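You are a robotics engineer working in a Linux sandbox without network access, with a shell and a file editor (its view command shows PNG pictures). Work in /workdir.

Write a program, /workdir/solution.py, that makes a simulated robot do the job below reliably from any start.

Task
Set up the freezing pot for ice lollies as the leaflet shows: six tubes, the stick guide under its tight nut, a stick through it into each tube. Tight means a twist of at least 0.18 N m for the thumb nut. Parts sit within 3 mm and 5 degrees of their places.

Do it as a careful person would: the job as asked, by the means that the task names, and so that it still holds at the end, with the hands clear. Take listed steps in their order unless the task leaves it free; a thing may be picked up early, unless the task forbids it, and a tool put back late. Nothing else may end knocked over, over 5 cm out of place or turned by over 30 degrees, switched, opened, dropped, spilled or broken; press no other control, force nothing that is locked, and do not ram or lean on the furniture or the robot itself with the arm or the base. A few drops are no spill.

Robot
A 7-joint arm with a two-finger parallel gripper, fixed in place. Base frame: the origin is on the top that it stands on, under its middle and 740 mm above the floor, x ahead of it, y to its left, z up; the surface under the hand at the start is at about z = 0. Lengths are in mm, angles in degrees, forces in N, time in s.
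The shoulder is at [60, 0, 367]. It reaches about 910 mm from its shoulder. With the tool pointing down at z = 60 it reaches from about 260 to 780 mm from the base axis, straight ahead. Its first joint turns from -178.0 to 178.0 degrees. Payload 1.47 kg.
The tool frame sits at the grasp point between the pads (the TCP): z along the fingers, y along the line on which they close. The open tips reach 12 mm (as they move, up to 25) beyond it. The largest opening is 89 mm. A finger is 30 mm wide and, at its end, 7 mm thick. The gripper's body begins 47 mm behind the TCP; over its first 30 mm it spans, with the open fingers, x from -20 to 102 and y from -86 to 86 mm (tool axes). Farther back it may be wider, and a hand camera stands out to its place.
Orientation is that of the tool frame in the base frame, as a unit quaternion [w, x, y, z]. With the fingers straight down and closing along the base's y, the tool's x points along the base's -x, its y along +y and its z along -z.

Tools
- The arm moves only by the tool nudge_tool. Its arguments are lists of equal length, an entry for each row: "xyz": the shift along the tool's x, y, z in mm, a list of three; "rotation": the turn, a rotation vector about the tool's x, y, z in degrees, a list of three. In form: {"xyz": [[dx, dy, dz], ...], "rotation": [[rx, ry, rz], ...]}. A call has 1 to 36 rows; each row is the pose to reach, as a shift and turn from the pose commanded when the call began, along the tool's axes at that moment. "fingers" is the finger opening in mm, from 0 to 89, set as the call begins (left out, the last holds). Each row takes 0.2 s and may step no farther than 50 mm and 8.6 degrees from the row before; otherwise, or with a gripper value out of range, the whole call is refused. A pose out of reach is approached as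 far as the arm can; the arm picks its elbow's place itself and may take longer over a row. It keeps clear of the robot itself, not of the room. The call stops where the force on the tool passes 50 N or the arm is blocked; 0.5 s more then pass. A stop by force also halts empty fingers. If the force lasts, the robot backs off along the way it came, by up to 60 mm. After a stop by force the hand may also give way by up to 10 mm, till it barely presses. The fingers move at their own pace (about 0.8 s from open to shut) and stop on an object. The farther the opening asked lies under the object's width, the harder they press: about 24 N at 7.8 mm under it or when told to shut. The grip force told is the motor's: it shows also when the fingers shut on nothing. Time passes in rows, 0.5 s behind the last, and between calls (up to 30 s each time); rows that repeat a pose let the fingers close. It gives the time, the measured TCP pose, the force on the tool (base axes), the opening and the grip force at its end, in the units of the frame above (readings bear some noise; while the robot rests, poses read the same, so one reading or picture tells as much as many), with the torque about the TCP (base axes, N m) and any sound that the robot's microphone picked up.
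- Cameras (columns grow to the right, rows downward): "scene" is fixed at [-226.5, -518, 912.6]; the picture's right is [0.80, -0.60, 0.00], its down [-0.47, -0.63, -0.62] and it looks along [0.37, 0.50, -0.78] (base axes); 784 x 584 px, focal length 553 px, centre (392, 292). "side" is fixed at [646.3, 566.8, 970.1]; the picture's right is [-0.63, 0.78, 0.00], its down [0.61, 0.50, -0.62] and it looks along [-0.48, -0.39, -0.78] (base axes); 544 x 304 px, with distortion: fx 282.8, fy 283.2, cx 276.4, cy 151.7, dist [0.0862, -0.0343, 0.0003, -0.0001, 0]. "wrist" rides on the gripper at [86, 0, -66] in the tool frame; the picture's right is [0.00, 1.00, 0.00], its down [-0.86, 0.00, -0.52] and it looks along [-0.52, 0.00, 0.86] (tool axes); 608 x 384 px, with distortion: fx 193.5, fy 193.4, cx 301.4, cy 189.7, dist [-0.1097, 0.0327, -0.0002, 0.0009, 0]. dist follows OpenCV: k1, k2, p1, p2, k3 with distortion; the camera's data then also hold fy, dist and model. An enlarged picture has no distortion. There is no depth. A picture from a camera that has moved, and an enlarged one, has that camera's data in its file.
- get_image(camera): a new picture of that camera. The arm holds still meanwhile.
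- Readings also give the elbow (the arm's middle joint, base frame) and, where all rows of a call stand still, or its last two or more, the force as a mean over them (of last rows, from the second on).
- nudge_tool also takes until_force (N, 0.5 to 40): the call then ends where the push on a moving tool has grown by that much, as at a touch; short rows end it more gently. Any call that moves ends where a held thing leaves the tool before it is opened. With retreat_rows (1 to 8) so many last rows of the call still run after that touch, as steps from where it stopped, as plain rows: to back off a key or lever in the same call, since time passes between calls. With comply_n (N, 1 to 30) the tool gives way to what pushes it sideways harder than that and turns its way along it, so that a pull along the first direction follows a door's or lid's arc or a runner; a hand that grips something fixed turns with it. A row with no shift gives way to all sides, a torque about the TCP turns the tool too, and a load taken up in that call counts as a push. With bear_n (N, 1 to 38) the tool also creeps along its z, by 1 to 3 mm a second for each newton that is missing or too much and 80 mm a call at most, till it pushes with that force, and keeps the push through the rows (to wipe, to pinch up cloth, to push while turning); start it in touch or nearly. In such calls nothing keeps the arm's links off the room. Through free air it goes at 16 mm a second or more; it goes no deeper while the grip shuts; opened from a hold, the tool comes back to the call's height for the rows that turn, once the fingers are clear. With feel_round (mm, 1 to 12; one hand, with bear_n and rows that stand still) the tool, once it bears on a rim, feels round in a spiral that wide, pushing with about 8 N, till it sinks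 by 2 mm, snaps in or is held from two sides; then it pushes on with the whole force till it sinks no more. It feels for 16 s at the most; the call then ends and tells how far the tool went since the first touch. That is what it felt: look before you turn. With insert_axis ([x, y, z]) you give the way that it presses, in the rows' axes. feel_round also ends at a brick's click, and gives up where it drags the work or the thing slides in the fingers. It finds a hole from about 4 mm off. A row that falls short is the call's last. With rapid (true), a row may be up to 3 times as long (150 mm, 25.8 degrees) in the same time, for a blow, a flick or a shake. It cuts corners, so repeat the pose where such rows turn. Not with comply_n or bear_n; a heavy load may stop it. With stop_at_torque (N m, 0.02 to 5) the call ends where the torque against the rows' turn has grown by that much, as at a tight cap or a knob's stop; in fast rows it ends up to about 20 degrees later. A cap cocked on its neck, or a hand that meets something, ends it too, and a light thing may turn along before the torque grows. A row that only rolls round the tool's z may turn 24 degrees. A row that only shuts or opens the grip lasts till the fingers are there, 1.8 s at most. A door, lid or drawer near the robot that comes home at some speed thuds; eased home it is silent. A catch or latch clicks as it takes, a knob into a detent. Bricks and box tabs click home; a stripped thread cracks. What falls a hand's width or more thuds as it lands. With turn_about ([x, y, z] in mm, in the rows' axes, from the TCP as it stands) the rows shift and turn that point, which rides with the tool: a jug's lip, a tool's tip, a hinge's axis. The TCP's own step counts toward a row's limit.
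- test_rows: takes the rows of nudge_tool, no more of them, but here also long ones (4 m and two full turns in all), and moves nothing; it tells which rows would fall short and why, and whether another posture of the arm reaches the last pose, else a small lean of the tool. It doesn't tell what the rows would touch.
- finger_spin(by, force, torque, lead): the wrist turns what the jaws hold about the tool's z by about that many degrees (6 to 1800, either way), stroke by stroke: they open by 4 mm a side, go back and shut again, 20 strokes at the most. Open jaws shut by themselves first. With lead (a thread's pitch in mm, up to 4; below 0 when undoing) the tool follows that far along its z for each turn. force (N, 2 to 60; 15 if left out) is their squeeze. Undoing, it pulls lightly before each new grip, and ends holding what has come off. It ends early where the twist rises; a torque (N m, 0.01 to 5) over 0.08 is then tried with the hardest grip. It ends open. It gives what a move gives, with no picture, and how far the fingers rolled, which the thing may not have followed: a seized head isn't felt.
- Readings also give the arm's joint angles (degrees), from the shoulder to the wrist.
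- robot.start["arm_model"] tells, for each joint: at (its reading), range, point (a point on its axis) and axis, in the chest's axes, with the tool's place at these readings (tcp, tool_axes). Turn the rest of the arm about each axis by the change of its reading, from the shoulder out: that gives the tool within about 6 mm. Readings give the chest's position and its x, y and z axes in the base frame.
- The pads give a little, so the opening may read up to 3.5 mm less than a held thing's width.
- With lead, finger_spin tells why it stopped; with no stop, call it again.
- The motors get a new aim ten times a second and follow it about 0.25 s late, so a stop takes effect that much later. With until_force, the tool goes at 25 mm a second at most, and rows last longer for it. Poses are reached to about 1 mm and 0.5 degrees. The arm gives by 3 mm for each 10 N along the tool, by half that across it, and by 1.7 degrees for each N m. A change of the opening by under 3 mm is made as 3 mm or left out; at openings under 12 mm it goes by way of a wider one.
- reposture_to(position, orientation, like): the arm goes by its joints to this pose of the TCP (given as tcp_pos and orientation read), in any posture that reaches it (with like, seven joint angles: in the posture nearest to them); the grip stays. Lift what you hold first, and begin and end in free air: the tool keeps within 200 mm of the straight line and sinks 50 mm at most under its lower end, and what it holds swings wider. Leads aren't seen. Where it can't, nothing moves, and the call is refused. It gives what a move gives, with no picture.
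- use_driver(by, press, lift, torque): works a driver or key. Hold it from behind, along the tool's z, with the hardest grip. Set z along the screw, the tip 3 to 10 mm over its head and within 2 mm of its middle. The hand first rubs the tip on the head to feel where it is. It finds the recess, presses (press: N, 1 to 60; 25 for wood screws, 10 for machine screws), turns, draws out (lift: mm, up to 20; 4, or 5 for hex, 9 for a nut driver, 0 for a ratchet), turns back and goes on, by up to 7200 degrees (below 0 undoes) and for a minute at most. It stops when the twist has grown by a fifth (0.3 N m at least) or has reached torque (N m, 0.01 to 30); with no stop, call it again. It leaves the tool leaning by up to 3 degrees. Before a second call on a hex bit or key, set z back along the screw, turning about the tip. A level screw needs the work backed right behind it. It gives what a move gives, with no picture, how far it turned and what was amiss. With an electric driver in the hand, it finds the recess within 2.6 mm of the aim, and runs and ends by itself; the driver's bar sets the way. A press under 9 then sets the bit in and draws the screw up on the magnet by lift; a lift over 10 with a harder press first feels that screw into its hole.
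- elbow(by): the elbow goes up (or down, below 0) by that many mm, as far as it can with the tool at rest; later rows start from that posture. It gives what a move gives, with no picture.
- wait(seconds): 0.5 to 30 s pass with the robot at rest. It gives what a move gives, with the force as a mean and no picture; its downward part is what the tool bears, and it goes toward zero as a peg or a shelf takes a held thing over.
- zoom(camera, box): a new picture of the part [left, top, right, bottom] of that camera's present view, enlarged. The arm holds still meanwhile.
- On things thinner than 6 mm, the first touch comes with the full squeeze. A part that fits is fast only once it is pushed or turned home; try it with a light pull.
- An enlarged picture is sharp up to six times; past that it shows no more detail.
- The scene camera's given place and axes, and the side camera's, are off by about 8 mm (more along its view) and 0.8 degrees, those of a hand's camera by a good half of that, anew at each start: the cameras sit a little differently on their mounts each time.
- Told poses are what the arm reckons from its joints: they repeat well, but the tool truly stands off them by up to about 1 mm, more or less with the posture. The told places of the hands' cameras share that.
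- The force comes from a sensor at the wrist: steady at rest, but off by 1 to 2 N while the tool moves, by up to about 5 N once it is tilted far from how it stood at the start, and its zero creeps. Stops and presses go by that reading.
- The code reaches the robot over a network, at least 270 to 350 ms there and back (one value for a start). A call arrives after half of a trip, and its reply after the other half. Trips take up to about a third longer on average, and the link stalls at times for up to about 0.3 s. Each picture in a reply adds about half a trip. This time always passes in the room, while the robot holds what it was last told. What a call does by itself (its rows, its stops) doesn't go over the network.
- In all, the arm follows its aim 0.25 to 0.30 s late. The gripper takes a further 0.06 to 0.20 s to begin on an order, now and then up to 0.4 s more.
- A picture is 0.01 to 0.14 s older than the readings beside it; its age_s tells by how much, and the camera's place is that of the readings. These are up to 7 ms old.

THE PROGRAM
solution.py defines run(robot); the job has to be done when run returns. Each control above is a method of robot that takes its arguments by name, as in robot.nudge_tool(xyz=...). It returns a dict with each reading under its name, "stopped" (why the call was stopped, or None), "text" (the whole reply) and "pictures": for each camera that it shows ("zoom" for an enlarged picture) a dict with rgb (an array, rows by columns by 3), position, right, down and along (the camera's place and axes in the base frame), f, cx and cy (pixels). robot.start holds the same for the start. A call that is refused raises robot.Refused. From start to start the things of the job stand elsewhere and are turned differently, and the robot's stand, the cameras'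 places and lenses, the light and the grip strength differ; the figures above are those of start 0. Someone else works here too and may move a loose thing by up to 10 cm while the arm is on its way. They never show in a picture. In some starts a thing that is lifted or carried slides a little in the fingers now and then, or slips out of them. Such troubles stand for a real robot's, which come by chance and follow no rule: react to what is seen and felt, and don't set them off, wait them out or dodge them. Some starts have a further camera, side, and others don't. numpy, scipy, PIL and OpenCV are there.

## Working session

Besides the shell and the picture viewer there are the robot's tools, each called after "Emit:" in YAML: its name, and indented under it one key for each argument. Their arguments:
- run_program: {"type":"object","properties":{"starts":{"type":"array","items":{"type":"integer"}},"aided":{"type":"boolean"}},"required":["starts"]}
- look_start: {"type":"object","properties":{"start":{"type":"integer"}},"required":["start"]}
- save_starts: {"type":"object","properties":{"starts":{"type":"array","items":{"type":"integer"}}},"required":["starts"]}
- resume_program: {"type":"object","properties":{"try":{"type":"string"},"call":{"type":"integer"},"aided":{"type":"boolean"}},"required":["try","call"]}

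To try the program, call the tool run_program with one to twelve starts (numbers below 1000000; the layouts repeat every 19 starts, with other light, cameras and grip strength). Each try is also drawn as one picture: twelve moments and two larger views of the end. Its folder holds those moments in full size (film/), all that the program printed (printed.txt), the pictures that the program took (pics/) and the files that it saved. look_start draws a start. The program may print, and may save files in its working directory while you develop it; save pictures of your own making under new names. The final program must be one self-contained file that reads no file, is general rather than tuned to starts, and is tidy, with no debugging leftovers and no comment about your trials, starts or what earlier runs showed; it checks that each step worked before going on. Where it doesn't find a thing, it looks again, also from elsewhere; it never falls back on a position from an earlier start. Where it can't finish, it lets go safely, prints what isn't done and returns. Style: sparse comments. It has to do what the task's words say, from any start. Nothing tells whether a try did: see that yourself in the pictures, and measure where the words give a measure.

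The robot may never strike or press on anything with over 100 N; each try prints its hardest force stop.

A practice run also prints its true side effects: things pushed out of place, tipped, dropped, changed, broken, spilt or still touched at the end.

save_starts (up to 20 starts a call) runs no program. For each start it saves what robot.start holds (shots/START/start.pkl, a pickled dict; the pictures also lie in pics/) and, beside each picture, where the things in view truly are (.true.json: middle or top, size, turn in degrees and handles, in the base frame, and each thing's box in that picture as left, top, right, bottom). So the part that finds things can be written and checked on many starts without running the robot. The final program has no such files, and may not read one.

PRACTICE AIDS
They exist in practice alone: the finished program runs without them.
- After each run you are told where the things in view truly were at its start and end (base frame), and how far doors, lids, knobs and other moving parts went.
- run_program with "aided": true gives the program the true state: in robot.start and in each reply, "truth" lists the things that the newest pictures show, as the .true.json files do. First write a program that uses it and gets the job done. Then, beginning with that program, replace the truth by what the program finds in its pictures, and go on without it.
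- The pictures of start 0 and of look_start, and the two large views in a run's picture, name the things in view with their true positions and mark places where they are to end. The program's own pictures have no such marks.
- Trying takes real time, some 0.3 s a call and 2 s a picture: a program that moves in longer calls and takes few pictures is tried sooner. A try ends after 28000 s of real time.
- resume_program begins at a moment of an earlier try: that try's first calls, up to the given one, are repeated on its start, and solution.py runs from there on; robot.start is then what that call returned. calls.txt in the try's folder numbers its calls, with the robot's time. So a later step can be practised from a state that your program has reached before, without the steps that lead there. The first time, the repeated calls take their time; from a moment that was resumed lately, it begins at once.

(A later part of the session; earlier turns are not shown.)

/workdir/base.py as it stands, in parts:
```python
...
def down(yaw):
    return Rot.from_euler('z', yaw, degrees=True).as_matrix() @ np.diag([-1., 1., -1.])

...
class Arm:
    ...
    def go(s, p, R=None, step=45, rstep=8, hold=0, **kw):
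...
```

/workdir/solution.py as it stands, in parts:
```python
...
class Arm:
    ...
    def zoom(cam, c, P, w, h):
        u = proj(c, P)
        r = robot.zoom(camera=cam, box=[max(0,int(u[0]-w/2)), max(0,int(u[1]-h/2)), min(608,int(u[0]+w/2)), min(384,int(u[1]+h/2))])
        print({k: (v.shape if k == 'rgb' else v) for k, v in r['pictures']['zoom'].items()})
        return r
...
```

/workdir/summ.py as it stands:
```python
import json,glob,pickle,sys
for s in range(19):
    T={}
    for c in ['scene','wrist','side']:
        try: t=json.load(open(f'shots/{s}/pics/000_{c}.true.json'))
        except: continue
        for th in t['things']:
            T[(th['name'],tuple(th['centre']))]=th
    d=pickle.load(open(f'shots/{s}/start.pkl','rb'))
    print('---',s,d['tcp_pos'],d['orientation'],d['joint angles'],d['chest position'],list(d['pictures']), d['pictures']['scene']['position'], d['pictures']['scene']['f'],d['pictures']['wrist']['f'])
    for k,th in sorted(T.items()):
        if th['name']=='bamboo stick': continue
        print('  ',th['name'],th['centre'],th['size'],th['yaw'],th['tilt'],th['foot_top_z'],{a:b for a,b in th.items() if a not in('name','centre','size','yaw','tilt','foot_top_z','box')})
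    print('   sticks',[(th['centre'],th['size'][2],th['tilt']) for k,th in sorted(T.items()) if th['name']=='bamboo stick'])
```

View /tmp/a.png

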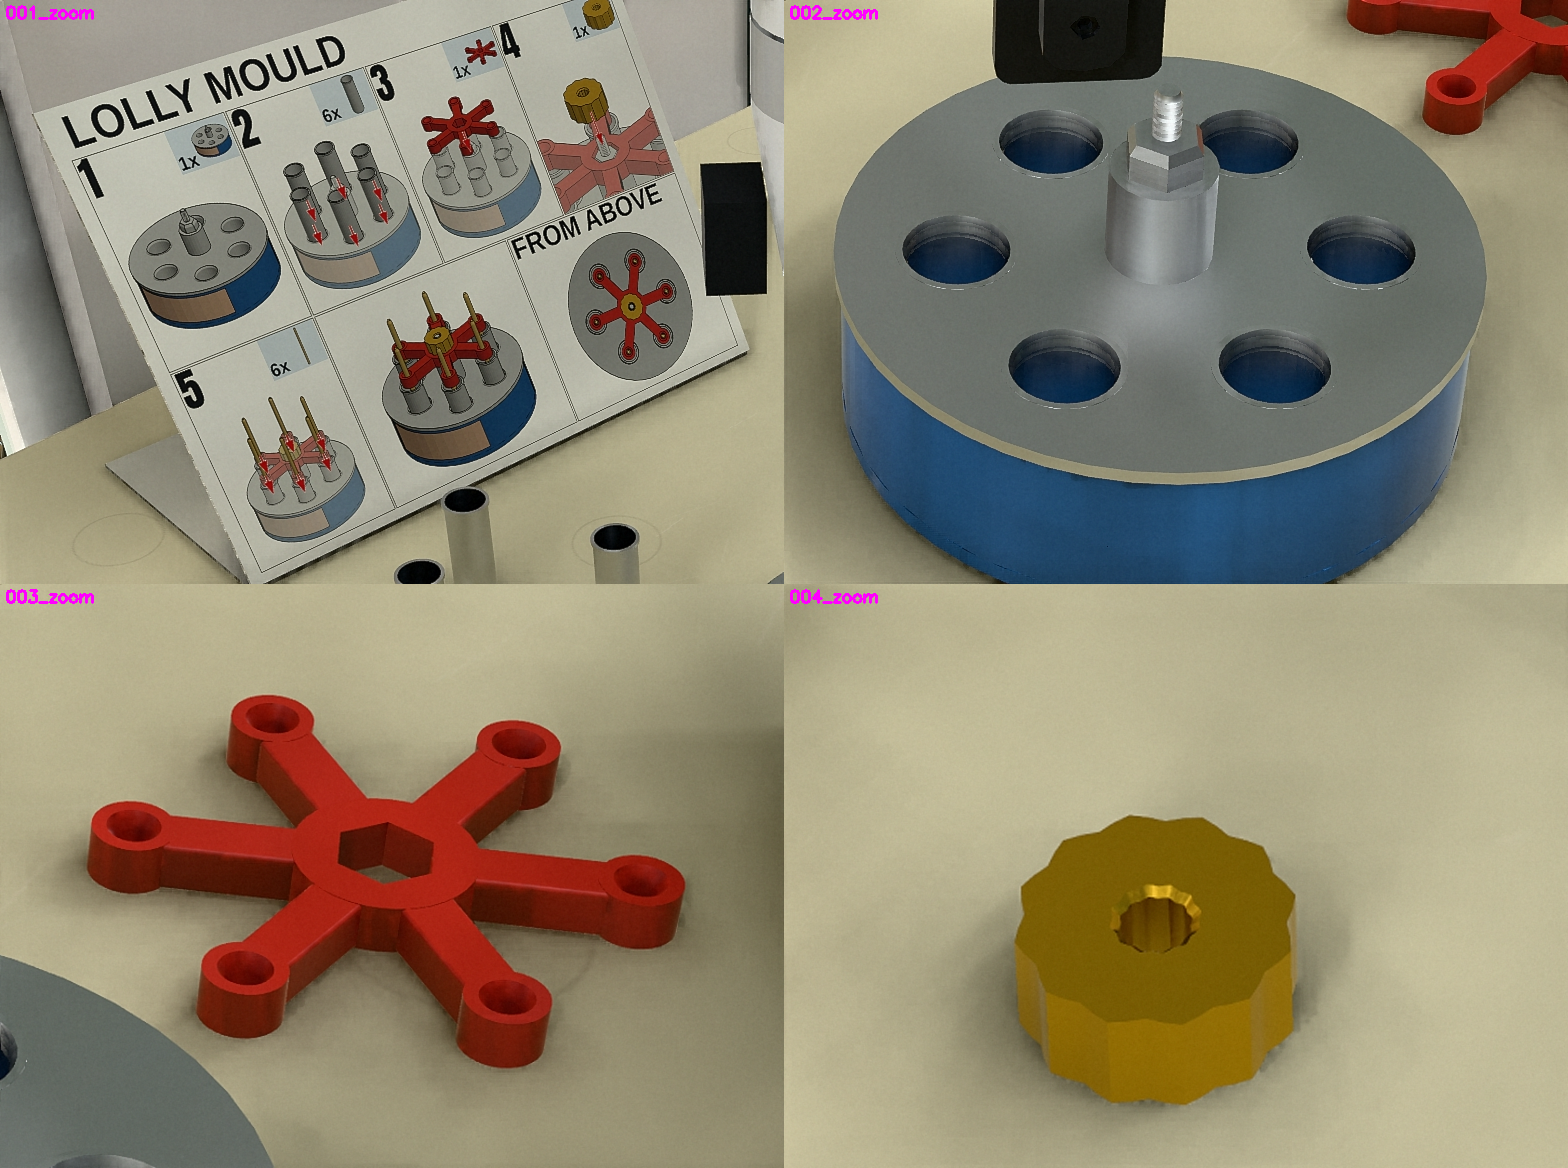

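View /tmp/b.png

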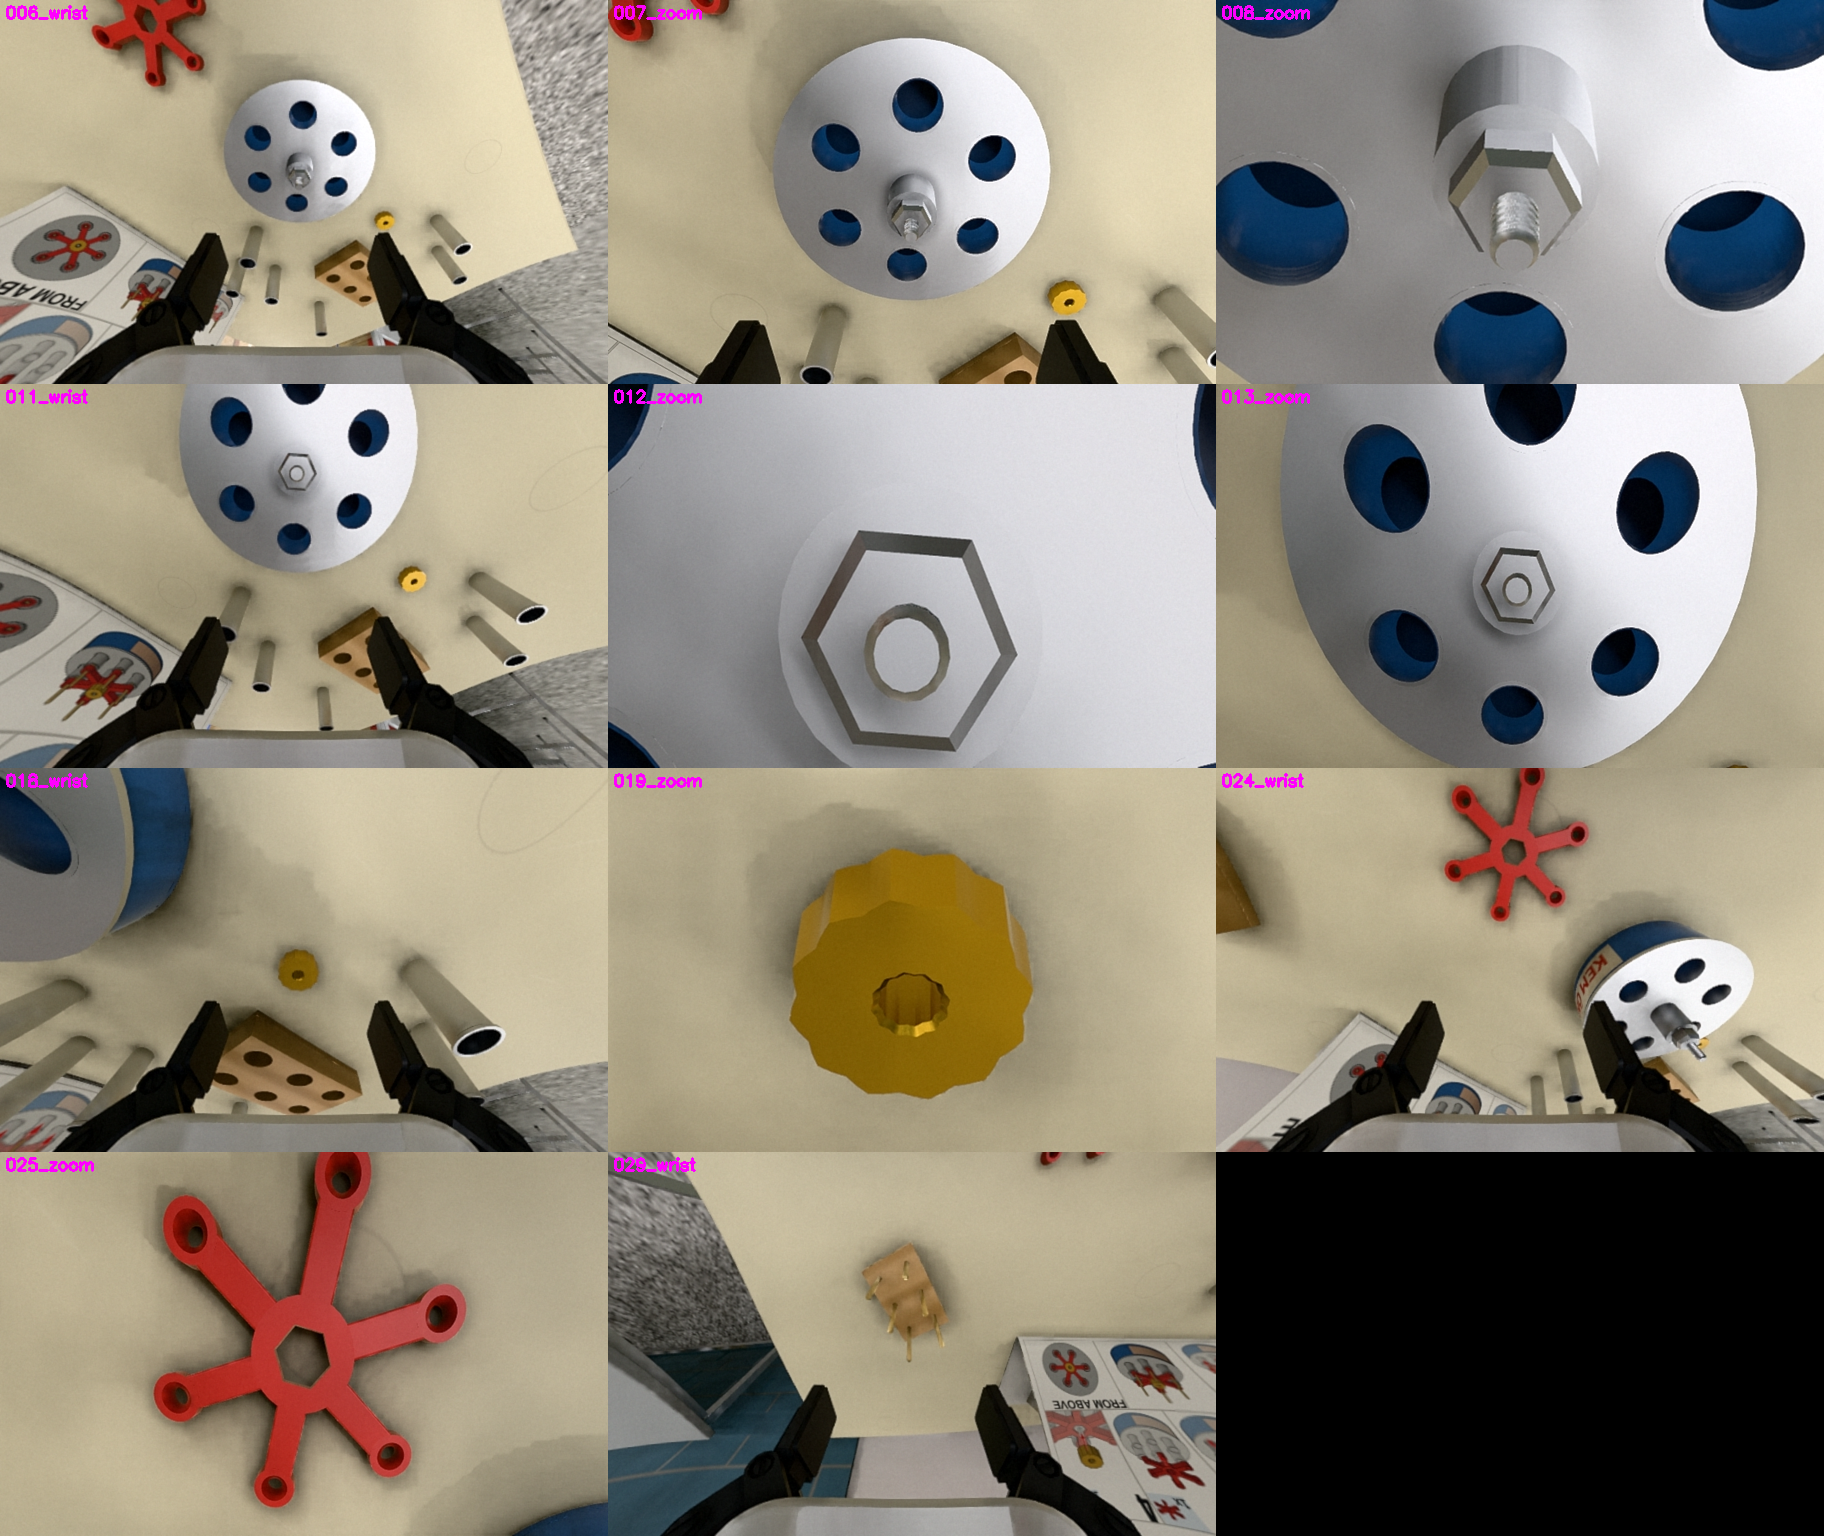

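View /tmp/b.png

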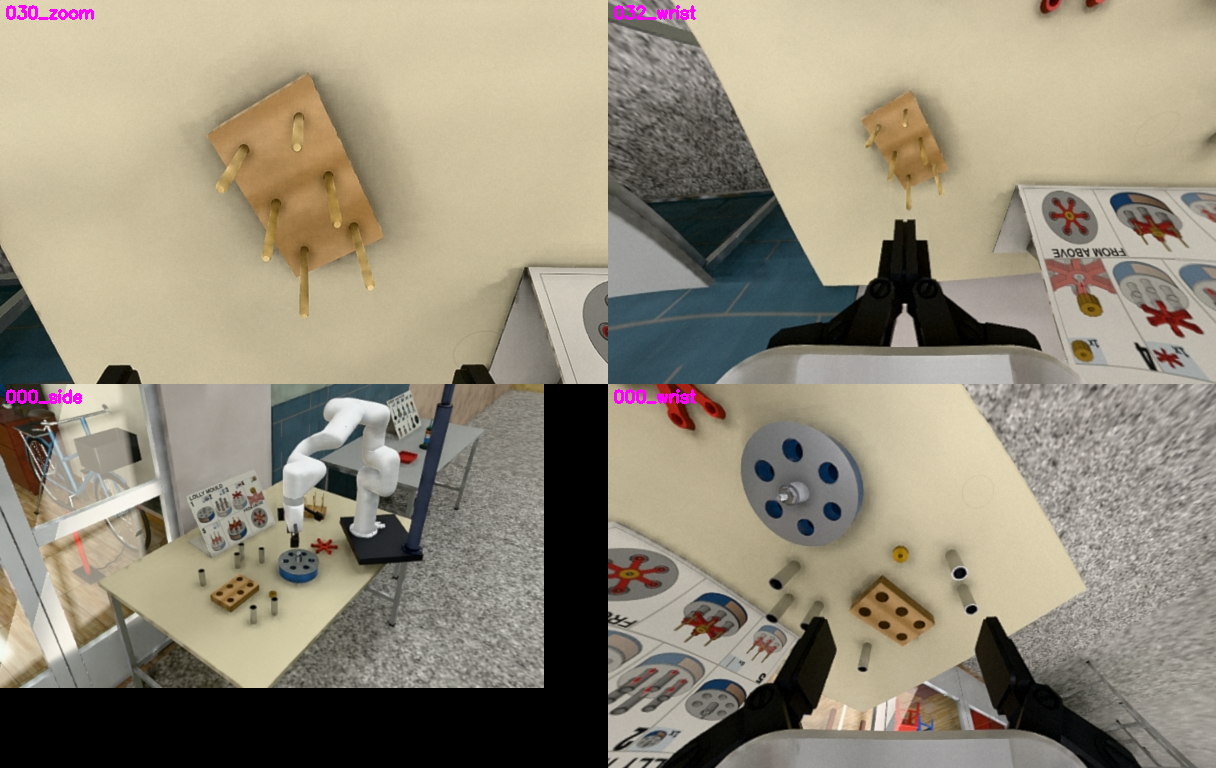

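Emit:
save_starts:
  starts: [19,20,21,22,23,24,25,26,27,28,29,30,31,32,33,34,35,36,37,38]

```text
shots/19: start.pkl, pics/000_scene.true.json, pics/000_wrist.true.json, pics/000_side.true.json
shots/20: start.pkl, pics/000_scene.true.json, pics/000_wrist.true.json, pics/000_side.true.json
shots/21: start.pkl, pics/000_scene.true.json, pics/000_wrist.true.json, pics/000_side.true.json
shots/22: start.pkl, pics/000_scene.true.json, pics/000_wrist.true.json, pics/000_side.true.json
shots/23: start.pkl, pics/000_scene.true.json, pics/000_wrist.true.json, pics/000_side.true.json
shots/24: start.pkl, pics/000_scene.true.json, pics/000_wrist.true.json, pics/000_side.true.json
shots/25: start.pkl, pics/000_scene.true.json, pics/000_wrist.true.json, pics/000_side.true.json
shots/26: start.pkl, pics/000_scene.true.json, pics/000_wrist.true.json, pics/000_side.true.json
shots/27: start.pkl, pics/000_scene.true.json, pics/000_wrist.true.json, pics/000_side.true.json
shots/28: start.pkl, pics/000_scene.true.json, pics/000_wrist.true.json, pics/000_side.true.json
shots/29: start.pkl, pics/000_scene.true.json, pics/000_wrist.true.json, pics/000_side.true.json
shots/30: start.pkl, pics/000_scene.true.json, pics/000_wrist.true.json, pics/000_side.true.json
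shots/31: start.pkl, pics/000_scene.true.json, pics/000_wrist.true.json, pics/000_side.true.json
shots/32: start.pkl, pics/000_scene.true.json, pics/000_wrist.true.json, pics/000_side.true.json
shots/33: start.pkl, pics/000_scene.true.json, pics/000_wrist.true.json, pics/000_side.true.json
shots/34: start.pkl, pics/000_scene.true.json, pics/000_wrist.true.json, pics/000_side.true.json
shots/35: start.pkl, pics/000_scene.true.json, pics/000_wrist.true.json, pics/000_side.true.json
shots/36: start.pkl, pics/000_scene.true.json, pics/000_wrist.true.json, pics/000_side.true.json
shots/37: start.pkl, pics/000_scene.true.json, pics/000_wrist.true.json, pics/000_side.true.json
shots/38: start.pkl, pics/000_scene.true.json, pics/000_wrist.true.json, pics/000_side.true.json
```

```bash
cd /workdir; sed -i 's/for s in range(19):/for s in map(int,sys.argv[1:]):/' summ.py; python3 summ.py 19 20 21 22 38; python3 summ.py $(seq 19 38) | grep -e '---' | cut -c1-220; python3 summ.py $(seq 0 38) | grep -e leaflet -e 'tube block' -e ' 90 \['; cat > kin.py <<'E'
import numpy as np,pickle
from scipy.spatial.transform import Rotation as Rot
for s in (0,3,6):
    m=pickle.load(open(f'shots/{s}/start.pkl','rb'))['arm_model']
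    P=np.array(m['point']);A=np.array(m['axis']);tcp=np.array(m['tcp']);T=np.array(m['tool_axes']).T
    for i in range(6,-1,-1):
        R=Rot.from_rotvec(-np.radians(m['at'][i])*A[i]/np.linalg.norm(A[i])).as_matrix()
        P[i+1:]=(P[i+1:]-P[i])@R.T+P[i];A[i+1:]=A[i+1:]@R.T;tcp=R@(tcp-P[i])+P[i];T=R@T
    print(P.round(1),A.round(3),tcp.round(1),T.round(3),m['range'])
E
python3 kin.py
```

```text
--- 19 [477.6, 23.7, 287.6] [0.001, 0.001, 1.0, -0.001] [-89.3, 42.8, 104.8, 128.4, -44.0, 71.3, -142.3] [0.2, -0.1, 367.0] ['scene', 'wrist', 'side'] [ 226.7  652.8 1018. ] 481.8 193.5
   freezing pot [393.0, 31.0, 56.0] [180.0, 180.0, 112.0] 169.0 0 [0.0, 112.0] {}
   leaflet [642.0, 126.0, 133.0] [420.0, 193.0, 265.0] -90.0 0 [0.0, 265.0] {}
   lolly tube [104.0, 332.0, 13.0] [26.0, 26.0, 76.0] 80.0 90 [-6.0, 31.0] {}
   lolly tube [168.0, 536.0, 38.0] [26.0, 26.0, 76.0] 52.0 0 [0.0, 76.0] {}
   lolly tube [215.0, 125.0, 38.0] [26.0, 26.0, 76.0] 127.0 0 [0.0, 76.0] {}
   lolly tube [292.0, 226.0, 38.0] [26.0, 26.0, 76.0] -58.0 0 [0.0, 76.0] {}
   lolly tube [347.0, 198.0, 38.0] [26.0, 26.0, 76.0] 94.0 0 [0.0, 76.0] {}
   lolly tube [499.0, 285.0, 38.0] [26.0, 26.0, 76.0] -112.0 0 [0.0, 76.0] {}
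   stick guide [424.0, -226.0, 6.0] [131.0, 116.0, 12.0] 90.0 0 [0.0, 12.0] {}
   thumb nut [180.0, -27.0, 7.0] [33.0, 33.0, 14.0] -96.0 0 [0.0, 14.0] {}
   sticks [([207.0, -446.0, 68.0], 120.0, 0), ([211.0, -402.0, 68.0], 120.0, 0), ([252.0, -450.0, 68.0], 120.0, 0), ([256.0, -407.0, 68.0], 120.0, 0), ([297.0, -455.0, 68.0], 120.0, 0), ([301.0, -411.0, 68.0], 120.0, 0)]
--- 20 [428.2, -174.9, 328.5] [0.0, -0.002, 1.0, -0.001] [-55.9, -13.4, 28.6, 129.1, 7.0, 62.8, 148.6] [0.0, -0.1, 367.1] ['scene', 'wrist', 'side'] [ 333.1  849.6 1195.1] 765.5 193.5
   freezing pot [569.0, -61.0, 56.0] [180.0, 180.0, 112.0] 34.0 0 [0.0, 112.0] {}
   leaflet [245.0, -328.0, 133.0] [420.0, 193.0, 265.0] 141.0 0 [0.0, 265.0] {}
   lolly tube [462.0, -281.0, 38.0] [26.0, 26.0, 76.0] -55.0 0 [0.0, 76.0] {}
   lolly tube [527.0, -228.0, 38.0] [26.0, 26.0, 76.0] 85.0 0 [0.0, 76.0] {}
   lolly tube [588.0, -251.0, 38.0] [26.0, 26.0, 76.0] 42.0 0 [0.0, 76.0] {}
   lolly tube [670.0, -355.0, 38.0] [26.0, 26.0, 76.0] 167.0 0 [0.0, 76.0] {}
   lolly tube [681.0, -162.0, 38.0] [26.0, 26.0, 76.0] 156.0 0 [0.0, 76.0] {}
   lolly tube [777.0, -46.0, 38.0] [26.0, 26.0, 76.0] 4.0 0 [0.0, 76.0] {}
   stick guide [388.0, 27.0, 6.0] [131.0, 116.0, 12.0] 130.0 0 [0.0, 12.0] {}
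   thumb nut [451.0, -156.0, 7.0] [33.0, 33.0, 14.0] -172.0 0 [0.0, 14.0] {}
   sticks [([281.0, 244.0, 68.0], 120.0, 0), ([292.0, 288.0, 68.0], 120.0, 0), ([303.0, 332.0, 68.0], 120.0, 0), ([324.0, 234.0, 68.0], 120.0, 0), ([335.0, 277.0, 68.0], 120.0, 0), ([345.0, 321.0, 68.0], 120.0, 0)]
--- 21 [337.3, -245.9, 290.4] [0.0, -0.001, 1.0, 0.0] [-49.1, -16.8, 7.1, 140.3, 2.5, 56.3, 136.3] [-0.1, 0.0, 366.9] ['scene', 'wrist', 'side'] [ 994.4 -695.5  740.1] 615.5 193.5
   freezing pot [536.0, -260.0, 56.0] [180.0, 180.0, 112.0] -126.0 0 [0.0, 112.0] {}
   lolly tube [174.0, 52.0, 13.0] [26.0, 26.0, 76.0] 145.0 90 [-3.0, 29.0] {}
   lolly tube [319.0, -58.0, 38.0] [26.0, 26.0, 76.0] -120.0 0 [0.0, 76.0] {}
   lolly tube [346.0, 249.0, 38.0] [26.0, 26.0, 76.0] -21.0 0 [0.0, 76.0] {}
   lolly tube [496.0, 116.0, 38.0] [26.0, 26.0, 76.0] -121.0 0 [0.0, 76.0] {}
   lolly tube [527.0, -48.0, 38.0] [26.0, 26.0, 76.0] 96.0 0 [0.0, 76.0] {}
   lolly tube [545.0, 136.0, 38.0] [26.0, 26.0, 76.0] -56.0 0 [0.0, 76.0] {}
   stick guide [735.0, -158.0, 6.0] [131.0, 116.0, 12.0] -66.0 0 [0.0, 12.0] {}
   thumb nut [182.0, -49.0, 7.0] [33.0, 33.0, 14.0] 174.0 0 [0.0, 14.0] {}
   tube block [297.0, 99.0, 16.0] [170.0, 112.0, 32.0] -45.0 0 [0.0, 32.0] {}
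   sticks [([647.0, -412.0, 68.0], 120.0, 0), ([667.0, -372.0, 68.0], 120.0, 0), ([686.0, -432.0, 68.0], 120.0, 0), ([687.0, -332.0, 68.0], 120.0, 0), ([706.0, -392.0, 68.0], 120.0, 0), ([727.0, -352.0, 68.0], 120.0, 0)]
--- 22 [460.6, 42.9, 267.6] [0.0, 0.0, 1.0, 0.0] [84.9, -31.9, -72.9, 134.3, -35.2, 61.2, -146.4] [0.1, -0.1, 366.9] ['scene', 'wrist', 'side'] [ 636.5 1327.3 1374.2] 802.3 193.5
   freezing pot [384.0, 139.0, 56.0] [180.0, 180.0, 112.0] -4.0 0 [0.0, 112.0] {}
   leaflet [665.0, -207.0, 133.0] [420.0, 193.0, 265.0] -141.0 0 [0.0, 265.0] {}
   lolly tube [517.0, 394.0, 38.0] [26.0, 26.0, 76.0] 32.0 0 [0.0, 76.0] {}
   lolly tube [540.0, 59.0, 38.0] [26.0, 26.0, 76.0] -155.0 0 [0.0, 76.0] {}
   lolly tube [600.0, 429.0, 38.0] [26.0, 26.0, 76.0] -120.0 0 [0.0, 76.0] {}
   lolly tube [629.0, 15.0, 38.0] [26.0, 26.0, 76.0] 67.0 0 [0.0, 76.0] {}
   lolly tube [650.0, 86.0, 38.0] [26.0, 26.0, 76.0] 12.0 0 [0.0, 76.0] {}
   lolly tube [799.0, 188.0, 38.0] [26.0, 26.0, 76.0] -125.0 0 [0.0, 76.0] {}
   stick guide [233.0, -26.0, 6.0] [131.0, 116.0, 12.0] -135.0 0 [0.0, 12.0] {}
   thumb nut [513.0, 289.0, 7.0] [33.0, 33.0, 14.0] -96.0 0 [0.0, 14.0] {}
   sticks [([177.0, -340.0, 68.0], 120.0, 0), ([193.0, -299.0, 68.0], 120.0, 0), ([218.0, -357.0, 68.0], 120.0, 0), ([235.0, -316.0, 68.0], 120.0, 0), ([260.0, -374.0, 68.0], 120.0, 0), ([276.0, -333.0, 68.0], 120.0, 0)]
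--- 38 [461.7, -34.4, 323.1] [0.0, 0.0, 1.0, 0.0] [83.7, 59.7, -112.7, 126.0, 52.9, 88.5, 132.0] [-0.1, -0.1, 367.0] ['scene', 'wrist', 'side'] [ -20.1 -604.4  940.3] 564.1 193.5
   freezing pot [393.0, 31.0, 56.0] [180.0, 180.0, 112.0] 169.0 0 [0.0, 112.0] {}
   leaflet [642.0, 126.0, 133.0] [420.0, 193.0, 265.0] -90.0 0 [0.0, 265.0] {}
   lolly tube [104.0, 332.0, 13.0] [26.0, 26.0, 76.0] 80.0 90 [-6.0, 31.0] {}
   lolly tube [168.0, 536.0, 38.0] [26.0, 26.0, 76.0] 52.0 0 [0.0, 76.0] {}
   lolly tube [215.0, 125.0, 38.0] [26.0, 26.0, 76.0] 127.0 0 [0.0, 76.0] {}
   lolly tube [292.0, 226.0, 38.0] [26.0, 26.0, 76.0] -58.0 0 [0.0, 76.0] {}
   lolly tube [347.0, 198.0, 38.0] [26.0, 26.0, 76.0] 94.0 0 [0.0, 76.0] {}
   lolly tube [499.0, 285.0, 38.0] [26.0, 26.0, 76.0] -112.0 0 [0.0, 76.0] {}
   stick guide [424.0, -226.0, 6.0] [131.0, 116.0, 12.0] 90.0 0 [0.0, 12.0] {}
   thumb nut [180.0, -27.0, 7.0] [33.0, 33.0, 14.0] -96.0 0 [0.0, 14.0] {}
   sticks [([207.0, -446.0, 68.0], 120.0, 0), ([211.0, -402.0, 68.0], 120.0, 0), ([252.0, -450.0, 68.0], 120.0, 0), ([256.0, -407.0, 68.0], 120.0, 0), ([297.0, -455.0, 68.0], 120.0, 0), ([301.0, -411.0, 68.0], 120.0, 0)]
--- 19 [477.6, 23.7, 287.6] [0.001, 0.001, 1.0, -0.001] [-89.3, 42.8, 104.8, 128.4, -44.0, 71.3, -142.3] [0.2, -0.1, 367.0] ['scene', 'wrist', 'side'] [ 226.7  652.8 1018. ] 481.8 193.5
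--- 20 [428.2, -174.9, 328.5] [0.0, -0.002, 1.0, -0.001] [-55.9, -13.4, 28.6, 129.1, 7.0, 62.8, 148.6] [0.0, -0.1, 367.1] ['scene', 'wrist', 'side'] [ 333.1  849.6 1195.1] 765.5 193.5
--- 21 [337.3, -245.9, 290.4] [0.0, -0.001, 1.0, 0.0] [-49.1, -16.8, 7.1, 140.3, 2.5, 56.3, 136.3] [-0.1, 0.0, 366.9] ['scene', 'wrist', 'side'] [ 994.4 -695.5  740.1] 615.5 193.5
--- 22 [460.6, 42.9, 267.6] [0.0, 0.0, 1.0, 0.0] [84.9, -31.9, -72.9, 134.3, -35.2, 61.2, -146.4] [0.1, -0.1, 366.9] ['scene', 'wrist', 'side'] [ 636.5 1327.3 1374.2] 802.3 193.5
--- 23 [419.9, 330.0, 328.7] [0.0, 0.0, 1.0, 0.0] [35.4, 3.6, 7.3, 112.5, -0.5, 64.0, -137.0] [0.1, -0.0, 366.9] ['scene', 'wrist', 'side'] [-111.8  893.7  816.5] 595.4 193.5
--- 24 [420.6, 120.4, 340.5] [0.0, 0.0, 1.0, 0.0] [72.6, -27.3, -47.2, 131.9, -21.2, 68.8, -143.3] [-0.0, -0.1, 367.0] ['scene', 'wrist', 'side'] [1080.9  113.1  663.8] 577.9 193.5
--- 25 [456.5, -77.4, 303.3] [0.0, -0.001, 1.0, 0.0] [-99.6, -54.1, 70.3, 128.5, 50.4, 81.3, 128.4] [0.2, 0.1, 367.0] ['scene', 'wrist', 'side'] [ 910.4 -875.8  748.2] 608.2 193.5
--- 26 [492.7, 205.9, 260.1] [0.0, 0.0, 1.0, 0.0] [9.3, 6.4, 16.6, 121.1, -2.3, 52.8, -152.8] [-0.1, -0.2, 367.1] ['scene', 'wrist', 'side'] [-171.2  804.7  901.7] 678.3 193.5
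--- 27 [263.9, 257.2, 326.6] [0.0, 0.001, 1.0, 0.0] [44.2, -28.1, 6.5, 143.4, 3.4, 64.6, -131.4] [0.0, 0.1, 367.0] ['scene', 'wrist', 'side'] [-30.5 923.9 706.9] 596.3 193.5
--- 28 [396.4, -238.9, 361.0] [0.0, -0.001, 1.0, 0.0] [-42.8, -12.1, 6.8, 124.1, 1.5, 68.0, 143.2] [0.0, -0.0, 367.0] ['scene', 'wrist', 'side'] [589.6 587.  879.8] 578.0 193.5
--- 29 [444.4, 129.1, 338.0] [0.0, 0.0, 1.0, 0.0] [94.9, -35.1, -64.2, 126.5, -32.6, 73.4, -134.2] [-0.1, -0.1, 366.9] ['scene', 'wrist', 'side'] [915.2 708.4 619.2] 565.8 193.5
--- 30 [411.2, -311.4, 269.9] [0.0, 0.0, 1.0, 0.001] [-33.3, 3.7, -8.4, 122.5, 0.8, 53.9, 137.9] [0.1, -0.0, 366.9] ['scene', 'wrist', 'side'] [405.7 789.2 703.8] 579.9 193.5
--- 31 [288.8, -264.9, 361.9] [0.0, 0.0, 1.0, 0.0] [-54.8, -24.6, 4.8, 134.9, 2.1, 69.7, 128.9] [0.0, 0.1, 367.0] ['scene', 'wrist', 'side'] [264.3 853.8 712.6] 631.4 193.5
--- 32 [286.0, 329.6, 293.5] [0.0, 0.001, 1.0, -0.001] [49.1, -11.1, 6.2, 134.5, 1.4, 56.6, -125.5] [0.1, 0.0, 367.1] ['scene', 'wrist', 'side'] [-106.7 1043.6  686.5] 667.8 193.5
--- 33 [376.6, -319.4, 355.8] [0.0, 0.0, 1.0, 0.0] [-49.7, -4.8, 4.3, 117.5, 0.4, 67.3, 134.4] [-0.1, -0.1, 367.0] ['scene', 'wrist', 'side'] [615.5 799.5 734.3] 582.9 193.5
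--- 34 [478.2, -6.1, 322.1] [0.001, 0.0, 1.0, 0.0] [-92.8, 46.5, 109.2, 124.7, -44.3, 78.6, -145.2] [0.1, 0.3, 367.1] ['scene', 'wrist', 'side'] [  9.8 982.6 797.5] 615.4 193.5
--- 35 [410.8, -212.7, 324.7] [-0.001, 0.0, 1.0, 0.0] [-39.0, -11.0, 7.4, 129.1, 1.6, 61.9, 147.4] [0.0, -0.1, 367.0] ['scene', 'wrist', 'side'] [713.3 766.6 735.3] 594.5 193.5
--- 36 [444.6, 185.1, 338.6] [0.0, 0.001, 1.0, -0.001] [67.1, -11.0, -38.9, 124.1, -7.7, 64.7, -147.9] [0.1, -0.1, 366.9] ['scene', 'wrist', 'side'] [ -9.2 881.1 640.5] 622.3 193.5
--- 37 [324.5, -246.2, 314.6] [0.0, 0.0, 1.0, 0.0] [-48.0, -20.3, 4.6, 139.3, 1.8, 60.9, 135.4] [0.2, -0.0, 367.1] ['scene', 'wrist', 'side'] [737.6 625.4 775. ] 620.2 193.5
--- 38 [461.7, -34.4, 323.1] [0.0, 0.0, 1.0, 0.0] [83.7, 59.7, -112.7, 126.0, 52.9, 88.5, 132.0] [-0.1, -0.1, 367.0] ['scene', 'wrist', 'side'] [ -20.1 -604.4  940.3] 564.1 193.5
   lolly tube [104.0, 332.0, 13.0] [26.0, 26.0, 76.0] 80.0 90 [-6.0, 31.0] {}
   lolly tube [174.0, 53.0, 13.0] [26.0, 26.0, 76.0] 145.0 90 [-3.0, 29.0] {}
   tube block [665.0, 269.0, 16.0] [170.0, 112.0, 32.0] -135.0 0 [0.0, 32.0] {}
   tube block [280.0, 560.0, 16.0] [170.0, 112.0, 32.0] -90.0 0 [0.0, 32.0] {}
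   leaflet [626.0, -196.0, 133.0] [420.0, 193.0, 265.0] -154.0 0 [0.0, 265.0] {}
   leaflet [575.0, 273.0, 133.0] [420.0, 193.0, 265.0] -90.0 0 [0.0, 265.0] {}
   leaflet [648.0, 165.0, 133.0] [420.0, 193.0, 265.0] -88.0 0 [0.0, 265.0] {}
   leaflet [778.0, -96.0, 133.0] [420.0, 193.0, 265.0] -139.0 0 [0.0, 265.0] {}
   leaflet [486.0, -314.0, 133.0] [420.0, 193.0, 265.0] -129.0 0 [0.0, 265.0] {}
   leaflet [581.0, 310.0, 133.0] [420.0, 193.0, 265.0] -93.0 0 [0.0, 265.0] {}
   leaflet [484.0, -291.0, 133.0] [420.0, 193.0, 265.0] -129.0 0 [0.0, 265.0] {}
   leaflet [587.0, 298.0, 133.0] [420.0, 193.0, 265.0] -94.0 0 [0.0, 265.0] {}
   tube block [665.0, 269.0, 16.0] [170.0, 112.0, 32.0] -135.0 0 [0.0, 32.0] {}
   tube block [280.0, 460.0, 16.0] [170.0, 112.0, 32.0] -90.0 0 [0.0, 32.0] {}
   tube block [665.0, 269.0, 16.0] [170.0, 112.0, 32.0] -135.0 0 [0.0, 32.0] {}
   leaflet [642.0, 126.0, 133.0] [420.0, 193.0, 265.0] -90.0 0 [0.0, 265.0] {}
   lolly tube [104.0, 332.0, 13.0] [26.0, 26.0, 76.0] 80.0 90 [-6.0, 31.0] {}
   leaflet [245.0, -328.0, 133.0] [420.0, 193.0, 265.0] 141.0 0 [0.0, 265.0] {}
   lolly tube [174.0, 52.0, 13.0] [26.0, 26.0, 76.0] 145.0 90 [-3.0, 29.0] {}
   tube block [297.0, 99.0, 16.0] [170.0, 112.0, 32.0] -45.0 0 [0.0, 32.0] {}
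   leaflet [665.0, -207.0, 133.0] [420.0, 193.0, 265.0] -141.0 0 [0.0, 265.0] {}
   leaflet [616.0, 217.0, 133.0] [420.0, 193.0, 265.0] -79.0 0 [0.0, 265.0] {}
   tube block [594.0, 198.0, 16.0] [170.0, 112.0, 32.0] -135.0 0 [0.0, 32.0] {}
   leaflet [575.0, 273.0, 133.0] [420.0, 193.0, 265.0] -90.0 0 [0.0, 265.0] {}
   tube block [280.0, 460.0, 16.0] [170.0, 112.0, 32.0] -90.0 0 [0.0, 32.0] {}
   leaflet [650.0, -207.0, 133.0] [420.0, 193.0, 265.0] -139.0 0 [0.0, 265.0] {}
   leaflet [486.0, -314.0, 133.0] [420.0, 193.0, 265.0] -129.0 0 [0.0, 265.0] {}
   leaflet [581.0, 310.0, 133.0] [420.0, 193.0, 265.0] -93.0 0 [0.0, 265.0] {}
   leaflet [484.0, -291.0, 133.0] [420.0, 193.0, 265.0] -129.0 0 [0.0, 265.0] {}
   leaflet [587.0, 298.0, 133.0] [420.0, 193.0, 265.0] -94.0 0 [0.0, 265.0] {}
   leaflet [587.0, -310.0, 133.0] [420.0, 193.0, 265.0] -130.0 0 [0.0, 265.0] {}
   leaflet [624.0, 219.0, 133.0] [420.0, 193.0, 265.0] -82.0 0 [0.0, 265.0] {}
   leaflet [642.0, 126.0, 133.0] [420.0, 193.0, 265.0] -90.0 0 [0.0, 265.0] {}
   lolly tube [104.0, 332.0, 13.0] [26.0, 26.0, 76.0] 80.0 90 [-6.0, 31.0] {}
[[ 6.000e+01  0.000e+00  0.000e+00]
 [ 6.000e+01  0.000e+00  0.000e+00]
 [ 6.000e+01 -0.000e+00  2.930e+02]
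 [ 1.125e+02 -0.000e+00  2.931e+02]
 [ 3.490e+01 -0.000e+00  6.356e+02]
 [ 3.490e+01 -0.000e+00  6.356e+02]
 [-4.100e+01 -1.000e-01  7.327e+02]] [[ 0.  0.  1.]
 [-0.  1.  0.]
 [-0.  0.  1.]
 [-0.  1. -0.]
 [-0.  0.  1.]
 [-0.  1.  0.]
 [-0. -0.  1.]] [-4.100e+01 -1.000e-01  8.825e+02] [[-1.  0. -0.]
 [-0. -1. -0.]
 [-0. -0.  1.]] [[-175.0, 175.0], [-116.0, 118.0], [-175.0, 175.0], [-3.0, 181.0], [-175.0, 175.0], [-95.0, 178.0], [-175.0, 175.0]]
[[ 60.    0.    0. ]
 [ 60.    0.    0. ]
 [ 60.   -0.  293.1]
 [112.6  -0.  293. ]
 [ 35.1   0.  635.5]
 [ 35.1   0.  635.5]
 [-40.9   0.  732.5]] [[ 0.  0.  1.]
 [ 0.  1.  0.]
 [-0. -0.  1.]
 [ 0.  1. -0.]
 [ 0.  0.  1.]
 [-0.  1. -0.]
 [ 0.  0.  1.]] [-41.    0.  882.3] [[-1.  0.  0.]
 [-0. -1.  0.]
 [ 0.  0.  1.]] [[-175.0, 175.0], [-116.0, 118.0], [-175.0, 175.0], [-3.0, 181.0], [-175.0, 175.0], [-95.0, 178.0], [-175.0, 175.0]]
[[ 6.000e+01  0.000e+00  0.000e+00]
 [ 6.000e+01  0.000e+00  0.000e+00]
 [ 6.000e+01  0.000e+00  2.930e+02]
 [ 1.125e+02 -0.000e+00  2.931e+02]
 [ 3.510e+01  1.000e-01  6.356e+02]
 [ 3.510e+01  1.000e-01  6.356e+02]
 [-4.090e+01  0.000e+00  7.326e+02]] [[ 0.  0.  1.]
 [-0.  1.  0.]
 [ 0. -0.  1.]
 [-0.  1.  0.]
 [ 0. -0.  1.]
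 [-0.  1.  0.]
 [ 0. -0.  1.]] [-4.090e+01 -1.000e-01  8.824e+02] [[-1. -0.  0.]
 [ 0. -1. -0.]
 [ 0. -0.  1.]] [[-175.0, 175.0], [-116.0, 118.0], [-175.0, 175.0], [-3.0, 181.0], [-175.0, 175.0], [-95.0, 178.0], [-175.0, 175.0]]
```

```bash
cd /workdir; cat >> base.py <<'E'

def proj(c, P):
    d = np.array(P, float) - c['position']
    x, y = d @ c['right'] / (d @ c['along']), d @ c['down'] / (d @ c['along'])
    if 'dist' in c:
        k = c['dist']; r2 = x*x + y*y; g = 1 + k[0]*r2 + k[1]*r2*r2
        x, y = x*g, y*g
    return np.stack([c['cx'] + c['f']*x, c['cy'] + c['f']*y], -1)

def zoom_at(robot, cam, c, P, w, h):
    u = proj(c, P); H, W = c['rgb'].shape[:2]
    return robot.zoom(camera=cam, box=[max(0,int(u[0]-w/2)), max(0,int(u[1]-h/2)), min(W,int(u[0]+w/2)), min(H,int(u[1]+h/2))])['pictures']['zoom']

def pose(yaw, tilt):
    return down(yaw) @ Rot.from_euler('y', tilt, degrees=True).as_matrix()
E
cat base.py > solution.py; cat >> solution.py <<'E'

def run(robot):
    a = Arm(robot)
    sc = robot.start['pictures']['scene']
    out = []
    p = np.array([450, 350, 150.])
    a.go([450, 350, 300], down(45))
    a.go([450, 350, 300], down(100))
    v = p + [0, 0, 60] - sc['position']; az = np.degrees(np.arctan2(v[1], v[0])); el = np.degrees(np.arcsin(-v[2]/np.linalg.norm(v)))
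    print(az, el)
    tiltR = Rot.from_rotvec(np.radians(el) * np.array([-np.sin(np.radians(az)), np.cos(np.radians(az)), 0])).as_matrix()
    for yaw in (az + 180, az + 270, az + 360):
        R = tiltR @ down(yaw)
        a.go(p, R)
        for w in (89, 34, 12):
            a.go(p, R, fingers=w, hold=5)
            z = zoom_at(robot, 'scene', sc, p - R[:, 2] * 90, 400, 330)
            out.append((dict(a.last), z))
    pickle.dump(out, open('grip.pkl', 'wb'))
    a.go([450, 350, 300], down(210))
    a.go([450, 350, 300], down(180))
    a.go([400, 0, 300], down(180))
    def test(p, R):
        d = a.R.T @ (np.array(p) - a.p); rv = Rot.from_matrix(a.R.T @ R).as_rotvec(degrees=True)
        try: return robot.test_rows(xyz=[d.tolist()], rotation=[rv.tolist()])['text']
        except robot.Refused as e: return 'REF ' + str(e)
    for tilt in (0, 10, 20, 30, 45):
        for x in (260, 240, 220, 200, 180, 160):
            print('out', tilt, x, test([x, 0, 26], pose(180, tilt)))
    for tilt in (0, -15, -30, -45):
        for x in (760, 790, 820, 850, 880, 910):
            print('far', tilt, x, test([x, 0, 80], pose(180, tilt)))
    a.go([400, 0, 300], down(90))
    for x in (280, 260, 240, 220, 200, 180, 160):
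        print('side', x, test([x, 0, 26], pose(90, 0)))
    a.go([400, 0, 300], down(20))
    for tilt in (0, -10, -20, -30, -45):
        for x in (260, 240, 220, 200, 180, 160):
            print('in', tilt, x, test([x, 0, 26], pose(10, tilt)))
    a.go([400, 0, 300], down(90))
    a.go([400, -150, 300], down(150))
    for w in (89, 60, 33, 6):
        a.go([400, -150, 40], down(150), fingers=w, hold=3)
        r = a.go([400, -150, 0], down(150), step=3, until_force=3)
        print(r['text'])
        r = robot.wait(seconds=0.5); print(r['text'])
        a.go([400, -150, 40], down(150))
E
```

```text
(no output)
```

Emit:
run_program:
  starts: [3]

```text
start 3: the program ran to its end; ended at 116 s after 137 calls; force stops 0; side effects: none; picture: runs/006_start3/film.png
truly, at the start (base frame, mm): freezing pot middle [384.0, 139.0, 56.0], turned -4.0 degrees; lolly tube middle [650.0, 86.0, 38.0], turned 12.0 degrees; lolly tube middle [629.0, 15.0, 38.0], turned 67.0 degrees; lolly tube middle [600.0, 429.0, 38.0], turned -120.0 degrees; lolly tube middle [799.0, 188.0, 38.0], turned -125.0 degrees; lolly tube middle [540.0, 59.0, 38.0], turned -155.0 degrees; lolly tube middle [517.0, 394.0, 38.0], turned 32.0 degrees; stick guide middle [233.0, -26.0, 6.0], turned -135.0 degrees; bamboo stick middle [193.0, -299.0, 68.0], turned -112.0 degrees; bamboo stick middle [177.0, -340.0, 68.0], turned -112.0 degrees; bamboo stick middle [235.0, -316.0, 68.0], turned -112.0 degrees; bamboo stick middle [218.0, -357.0, 68.0], turned -112.0 degrees; bamboo stick middle [276.0, -333.0, 68.0], turned -112.0 degrees; bamboo stick middle [260.0, -374.0, 68.0], turned -112.0 degrees; thumb nut middle [513.0, 289.0, 7.0], turned -96.0 degrees; tube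 block middle [665.0, 269.0, 16.0], turned -135.0 degrees
truly, at the end (base frame, mm): freezing pot middle [384.0, 139.0, 56.0], turned -4.0 degrees; lolly tube middle [650.0, 86.0, 38.0], turned 12.0 degrees; lolly tube middle [629.0, 15.0, 38.0], turned 67.0 degrees; lolly tube middle [600.0, 429.0, 38.0], turned -120.0 degrees; lolly tube middle [799.0, 188.0, 38.0], turned -125.0 degrees; lolly tube middle [540.0, 59.0, 38.0], turned -155.0 degrees; lolly tube middle [517.0, 394.0, 38.0], turned 32.0 degrees; stick guide middle [233.0, -26.0, 6.0], turned -135.0 degrees; bamboo stick middle [193.0, -299.0, 68.0], turned -112.0 degrees; bamboo stick middle [177.0, -340.0, 68.0], turned -112.0 degrees; bamboo stick middle [235.0, -316.0, 68.0], turned -112.0 degrees; bamboo stick middle [218.0, -357.0, 68.0], turned -112.0 degrees; bamboo stick middle [276.0, -333.0, 68.0], turned -112.0 degrees; bamboo stick middle [260.0, -374.0, 68.0], turned -112.0 degrees; thumb nut middle [513.0, 289.0, 7.0], turned -96.0 degrees
est axes: [[1.0, 0.0, 0.0], [0.0, 1.0, 0.0], [0.0, 0.0, 1.0]]
go [ 400. -150.   40.] -> [186.3, 101.3, 354.8] [-0.092, -0.362, 0.888, 0.267] [-0.3, 0.2, 0.1] 59.8 None []
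go [ 400. -150.   40.] -> [185.9, 101.4, 354.3] [-0.092, -0.362, 0.888, 0.267] [-0.2, 0.6, 0.0] 32.4 None []
go [ 400. -150.    0.] -> [171.1, 117.7, 320.5] [-0.093, -0.362, 0.888, 0.267] [-0.1, 0.4, 0.3] 32.4 None []
time_s: 105.5
tcp_pos: [171.1, 117.7, 320.5]
orientation: [-0.093, -0.362, 0.888, 0.267]
contact_force: [-0.1, 0.4, 0.3]
wrist_torque: [-0.08, -0.03, 0.02]
opening: 32.4
gripper_force: 0.0
joint angles: [6.4, -18.1, -3.5, 149.0, -154.6, -72.4, -54.0]
elbow: [19.9, -7.7, 661.8]
joints allow a turn about the tool's z of: [0.0, 0.0]
chest position: [-0.1, 0.0, 367.1]
chest axes: [[1.0, 0.0, 0.0], [0.0, 1.0, 0.0], [0.0, 0.0, 1.0]]
time_s: 106.9
tcp_pos: [171.2, 117.6, 320.6]
orientation: [-0.092, -0.362, 0.888, 0.267]
contact_force: [-0.1, 0.3, 0.1]
mean force: [-0.14, 0.34, 0.19]
wrist_torque: [-0.06, -0.02, 0.03]
opening: 32.4
gripper_force: 0.0
joint angles: [6.4, -18.1, -3.5, 149.0, -154.6, -72.4, -54.0]
elbow: [19.9, -7.7, 661.8]
chest position: [-0.1, 0.0, 367.1]
chest axes: [[1.0, 0.0, 0.0], [0.0, 1.0, 0.0], [0.0, 0.0, 1.0]]
go [ 400. -150.   40.] -> [185.6, 100.8, 355.0] [-0.092, -0.363, 0.888, 0.266] [-0.1, 0.3, 0.1] 32.4 None []
go [ 400. -150.   40.] -> [185.6, 101.3, 354.5] [-0.092, -0.362, 0.888, 0.267] [-0.1, 0.5, 0.2] 5.0 None []
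go [ 400. -150.    0.] -> [171.4, 117.8, 320.8] [-0.093, -0.362, 0.888, 0.267] [-0.3, 0.3, 0.2] 5.0 None []
time_s: 113.6
tcp_pos: [171.4, 117.8, 320.8]
orientation: [-0.093, -0.362, 0.888, 0.267]
contact_force: [-0.3, 0.3, 0.2]
wrist_torque: [-0.06, -0.06, 0.01]
opening: 5.0
gripper_force: 0.0
joint angles: [6.4, -18.0, -3.6, 148.9, -154.6, -72.5, -54.0]
elbow: [19.8, -8.1, 662.1]
joints allow a turn about the tool's z of: [0.0, 0.0]
chest position: [-0.1, 0.0, 367.1]
chest axes: [[1.0, 0.0, 0.0], [0.0, 1.0, 0.0], [0.0, 0.0, 1.0]]
time_s: 115.0
tcp_pos: [171.4, 117.8, 320.8]
orientation: [-0.092, -0.362, 0.888, 0.267]
contact_force: [-0.3, 0.4, 0.1]
mean force: [-0.31, 0.37, 0.12]
wrist_torque: [-0.06, -0.05, 0.02]
opening: 5.0
gripper_force: 0.1
joint angles: [6.4, -18.1, -3.6, 149.0, -154.6, -72.4, -54.0]
elbow: [18.9, -7.8, 662.0]
chest position: [-0.1, 0.0, 367.1]
chest axes: [[1.0, 0.0, 0.0], [0.0, 1.0, 0.0], [0.0, 0.0, 1.0]]
go [ 400. -150.   40.] -> [185.4, 101.3, 354.6] [-0.091, -0.363, 0.888, 0.267] [-0.4, 0.3, 0.1] 5.0 None []
```

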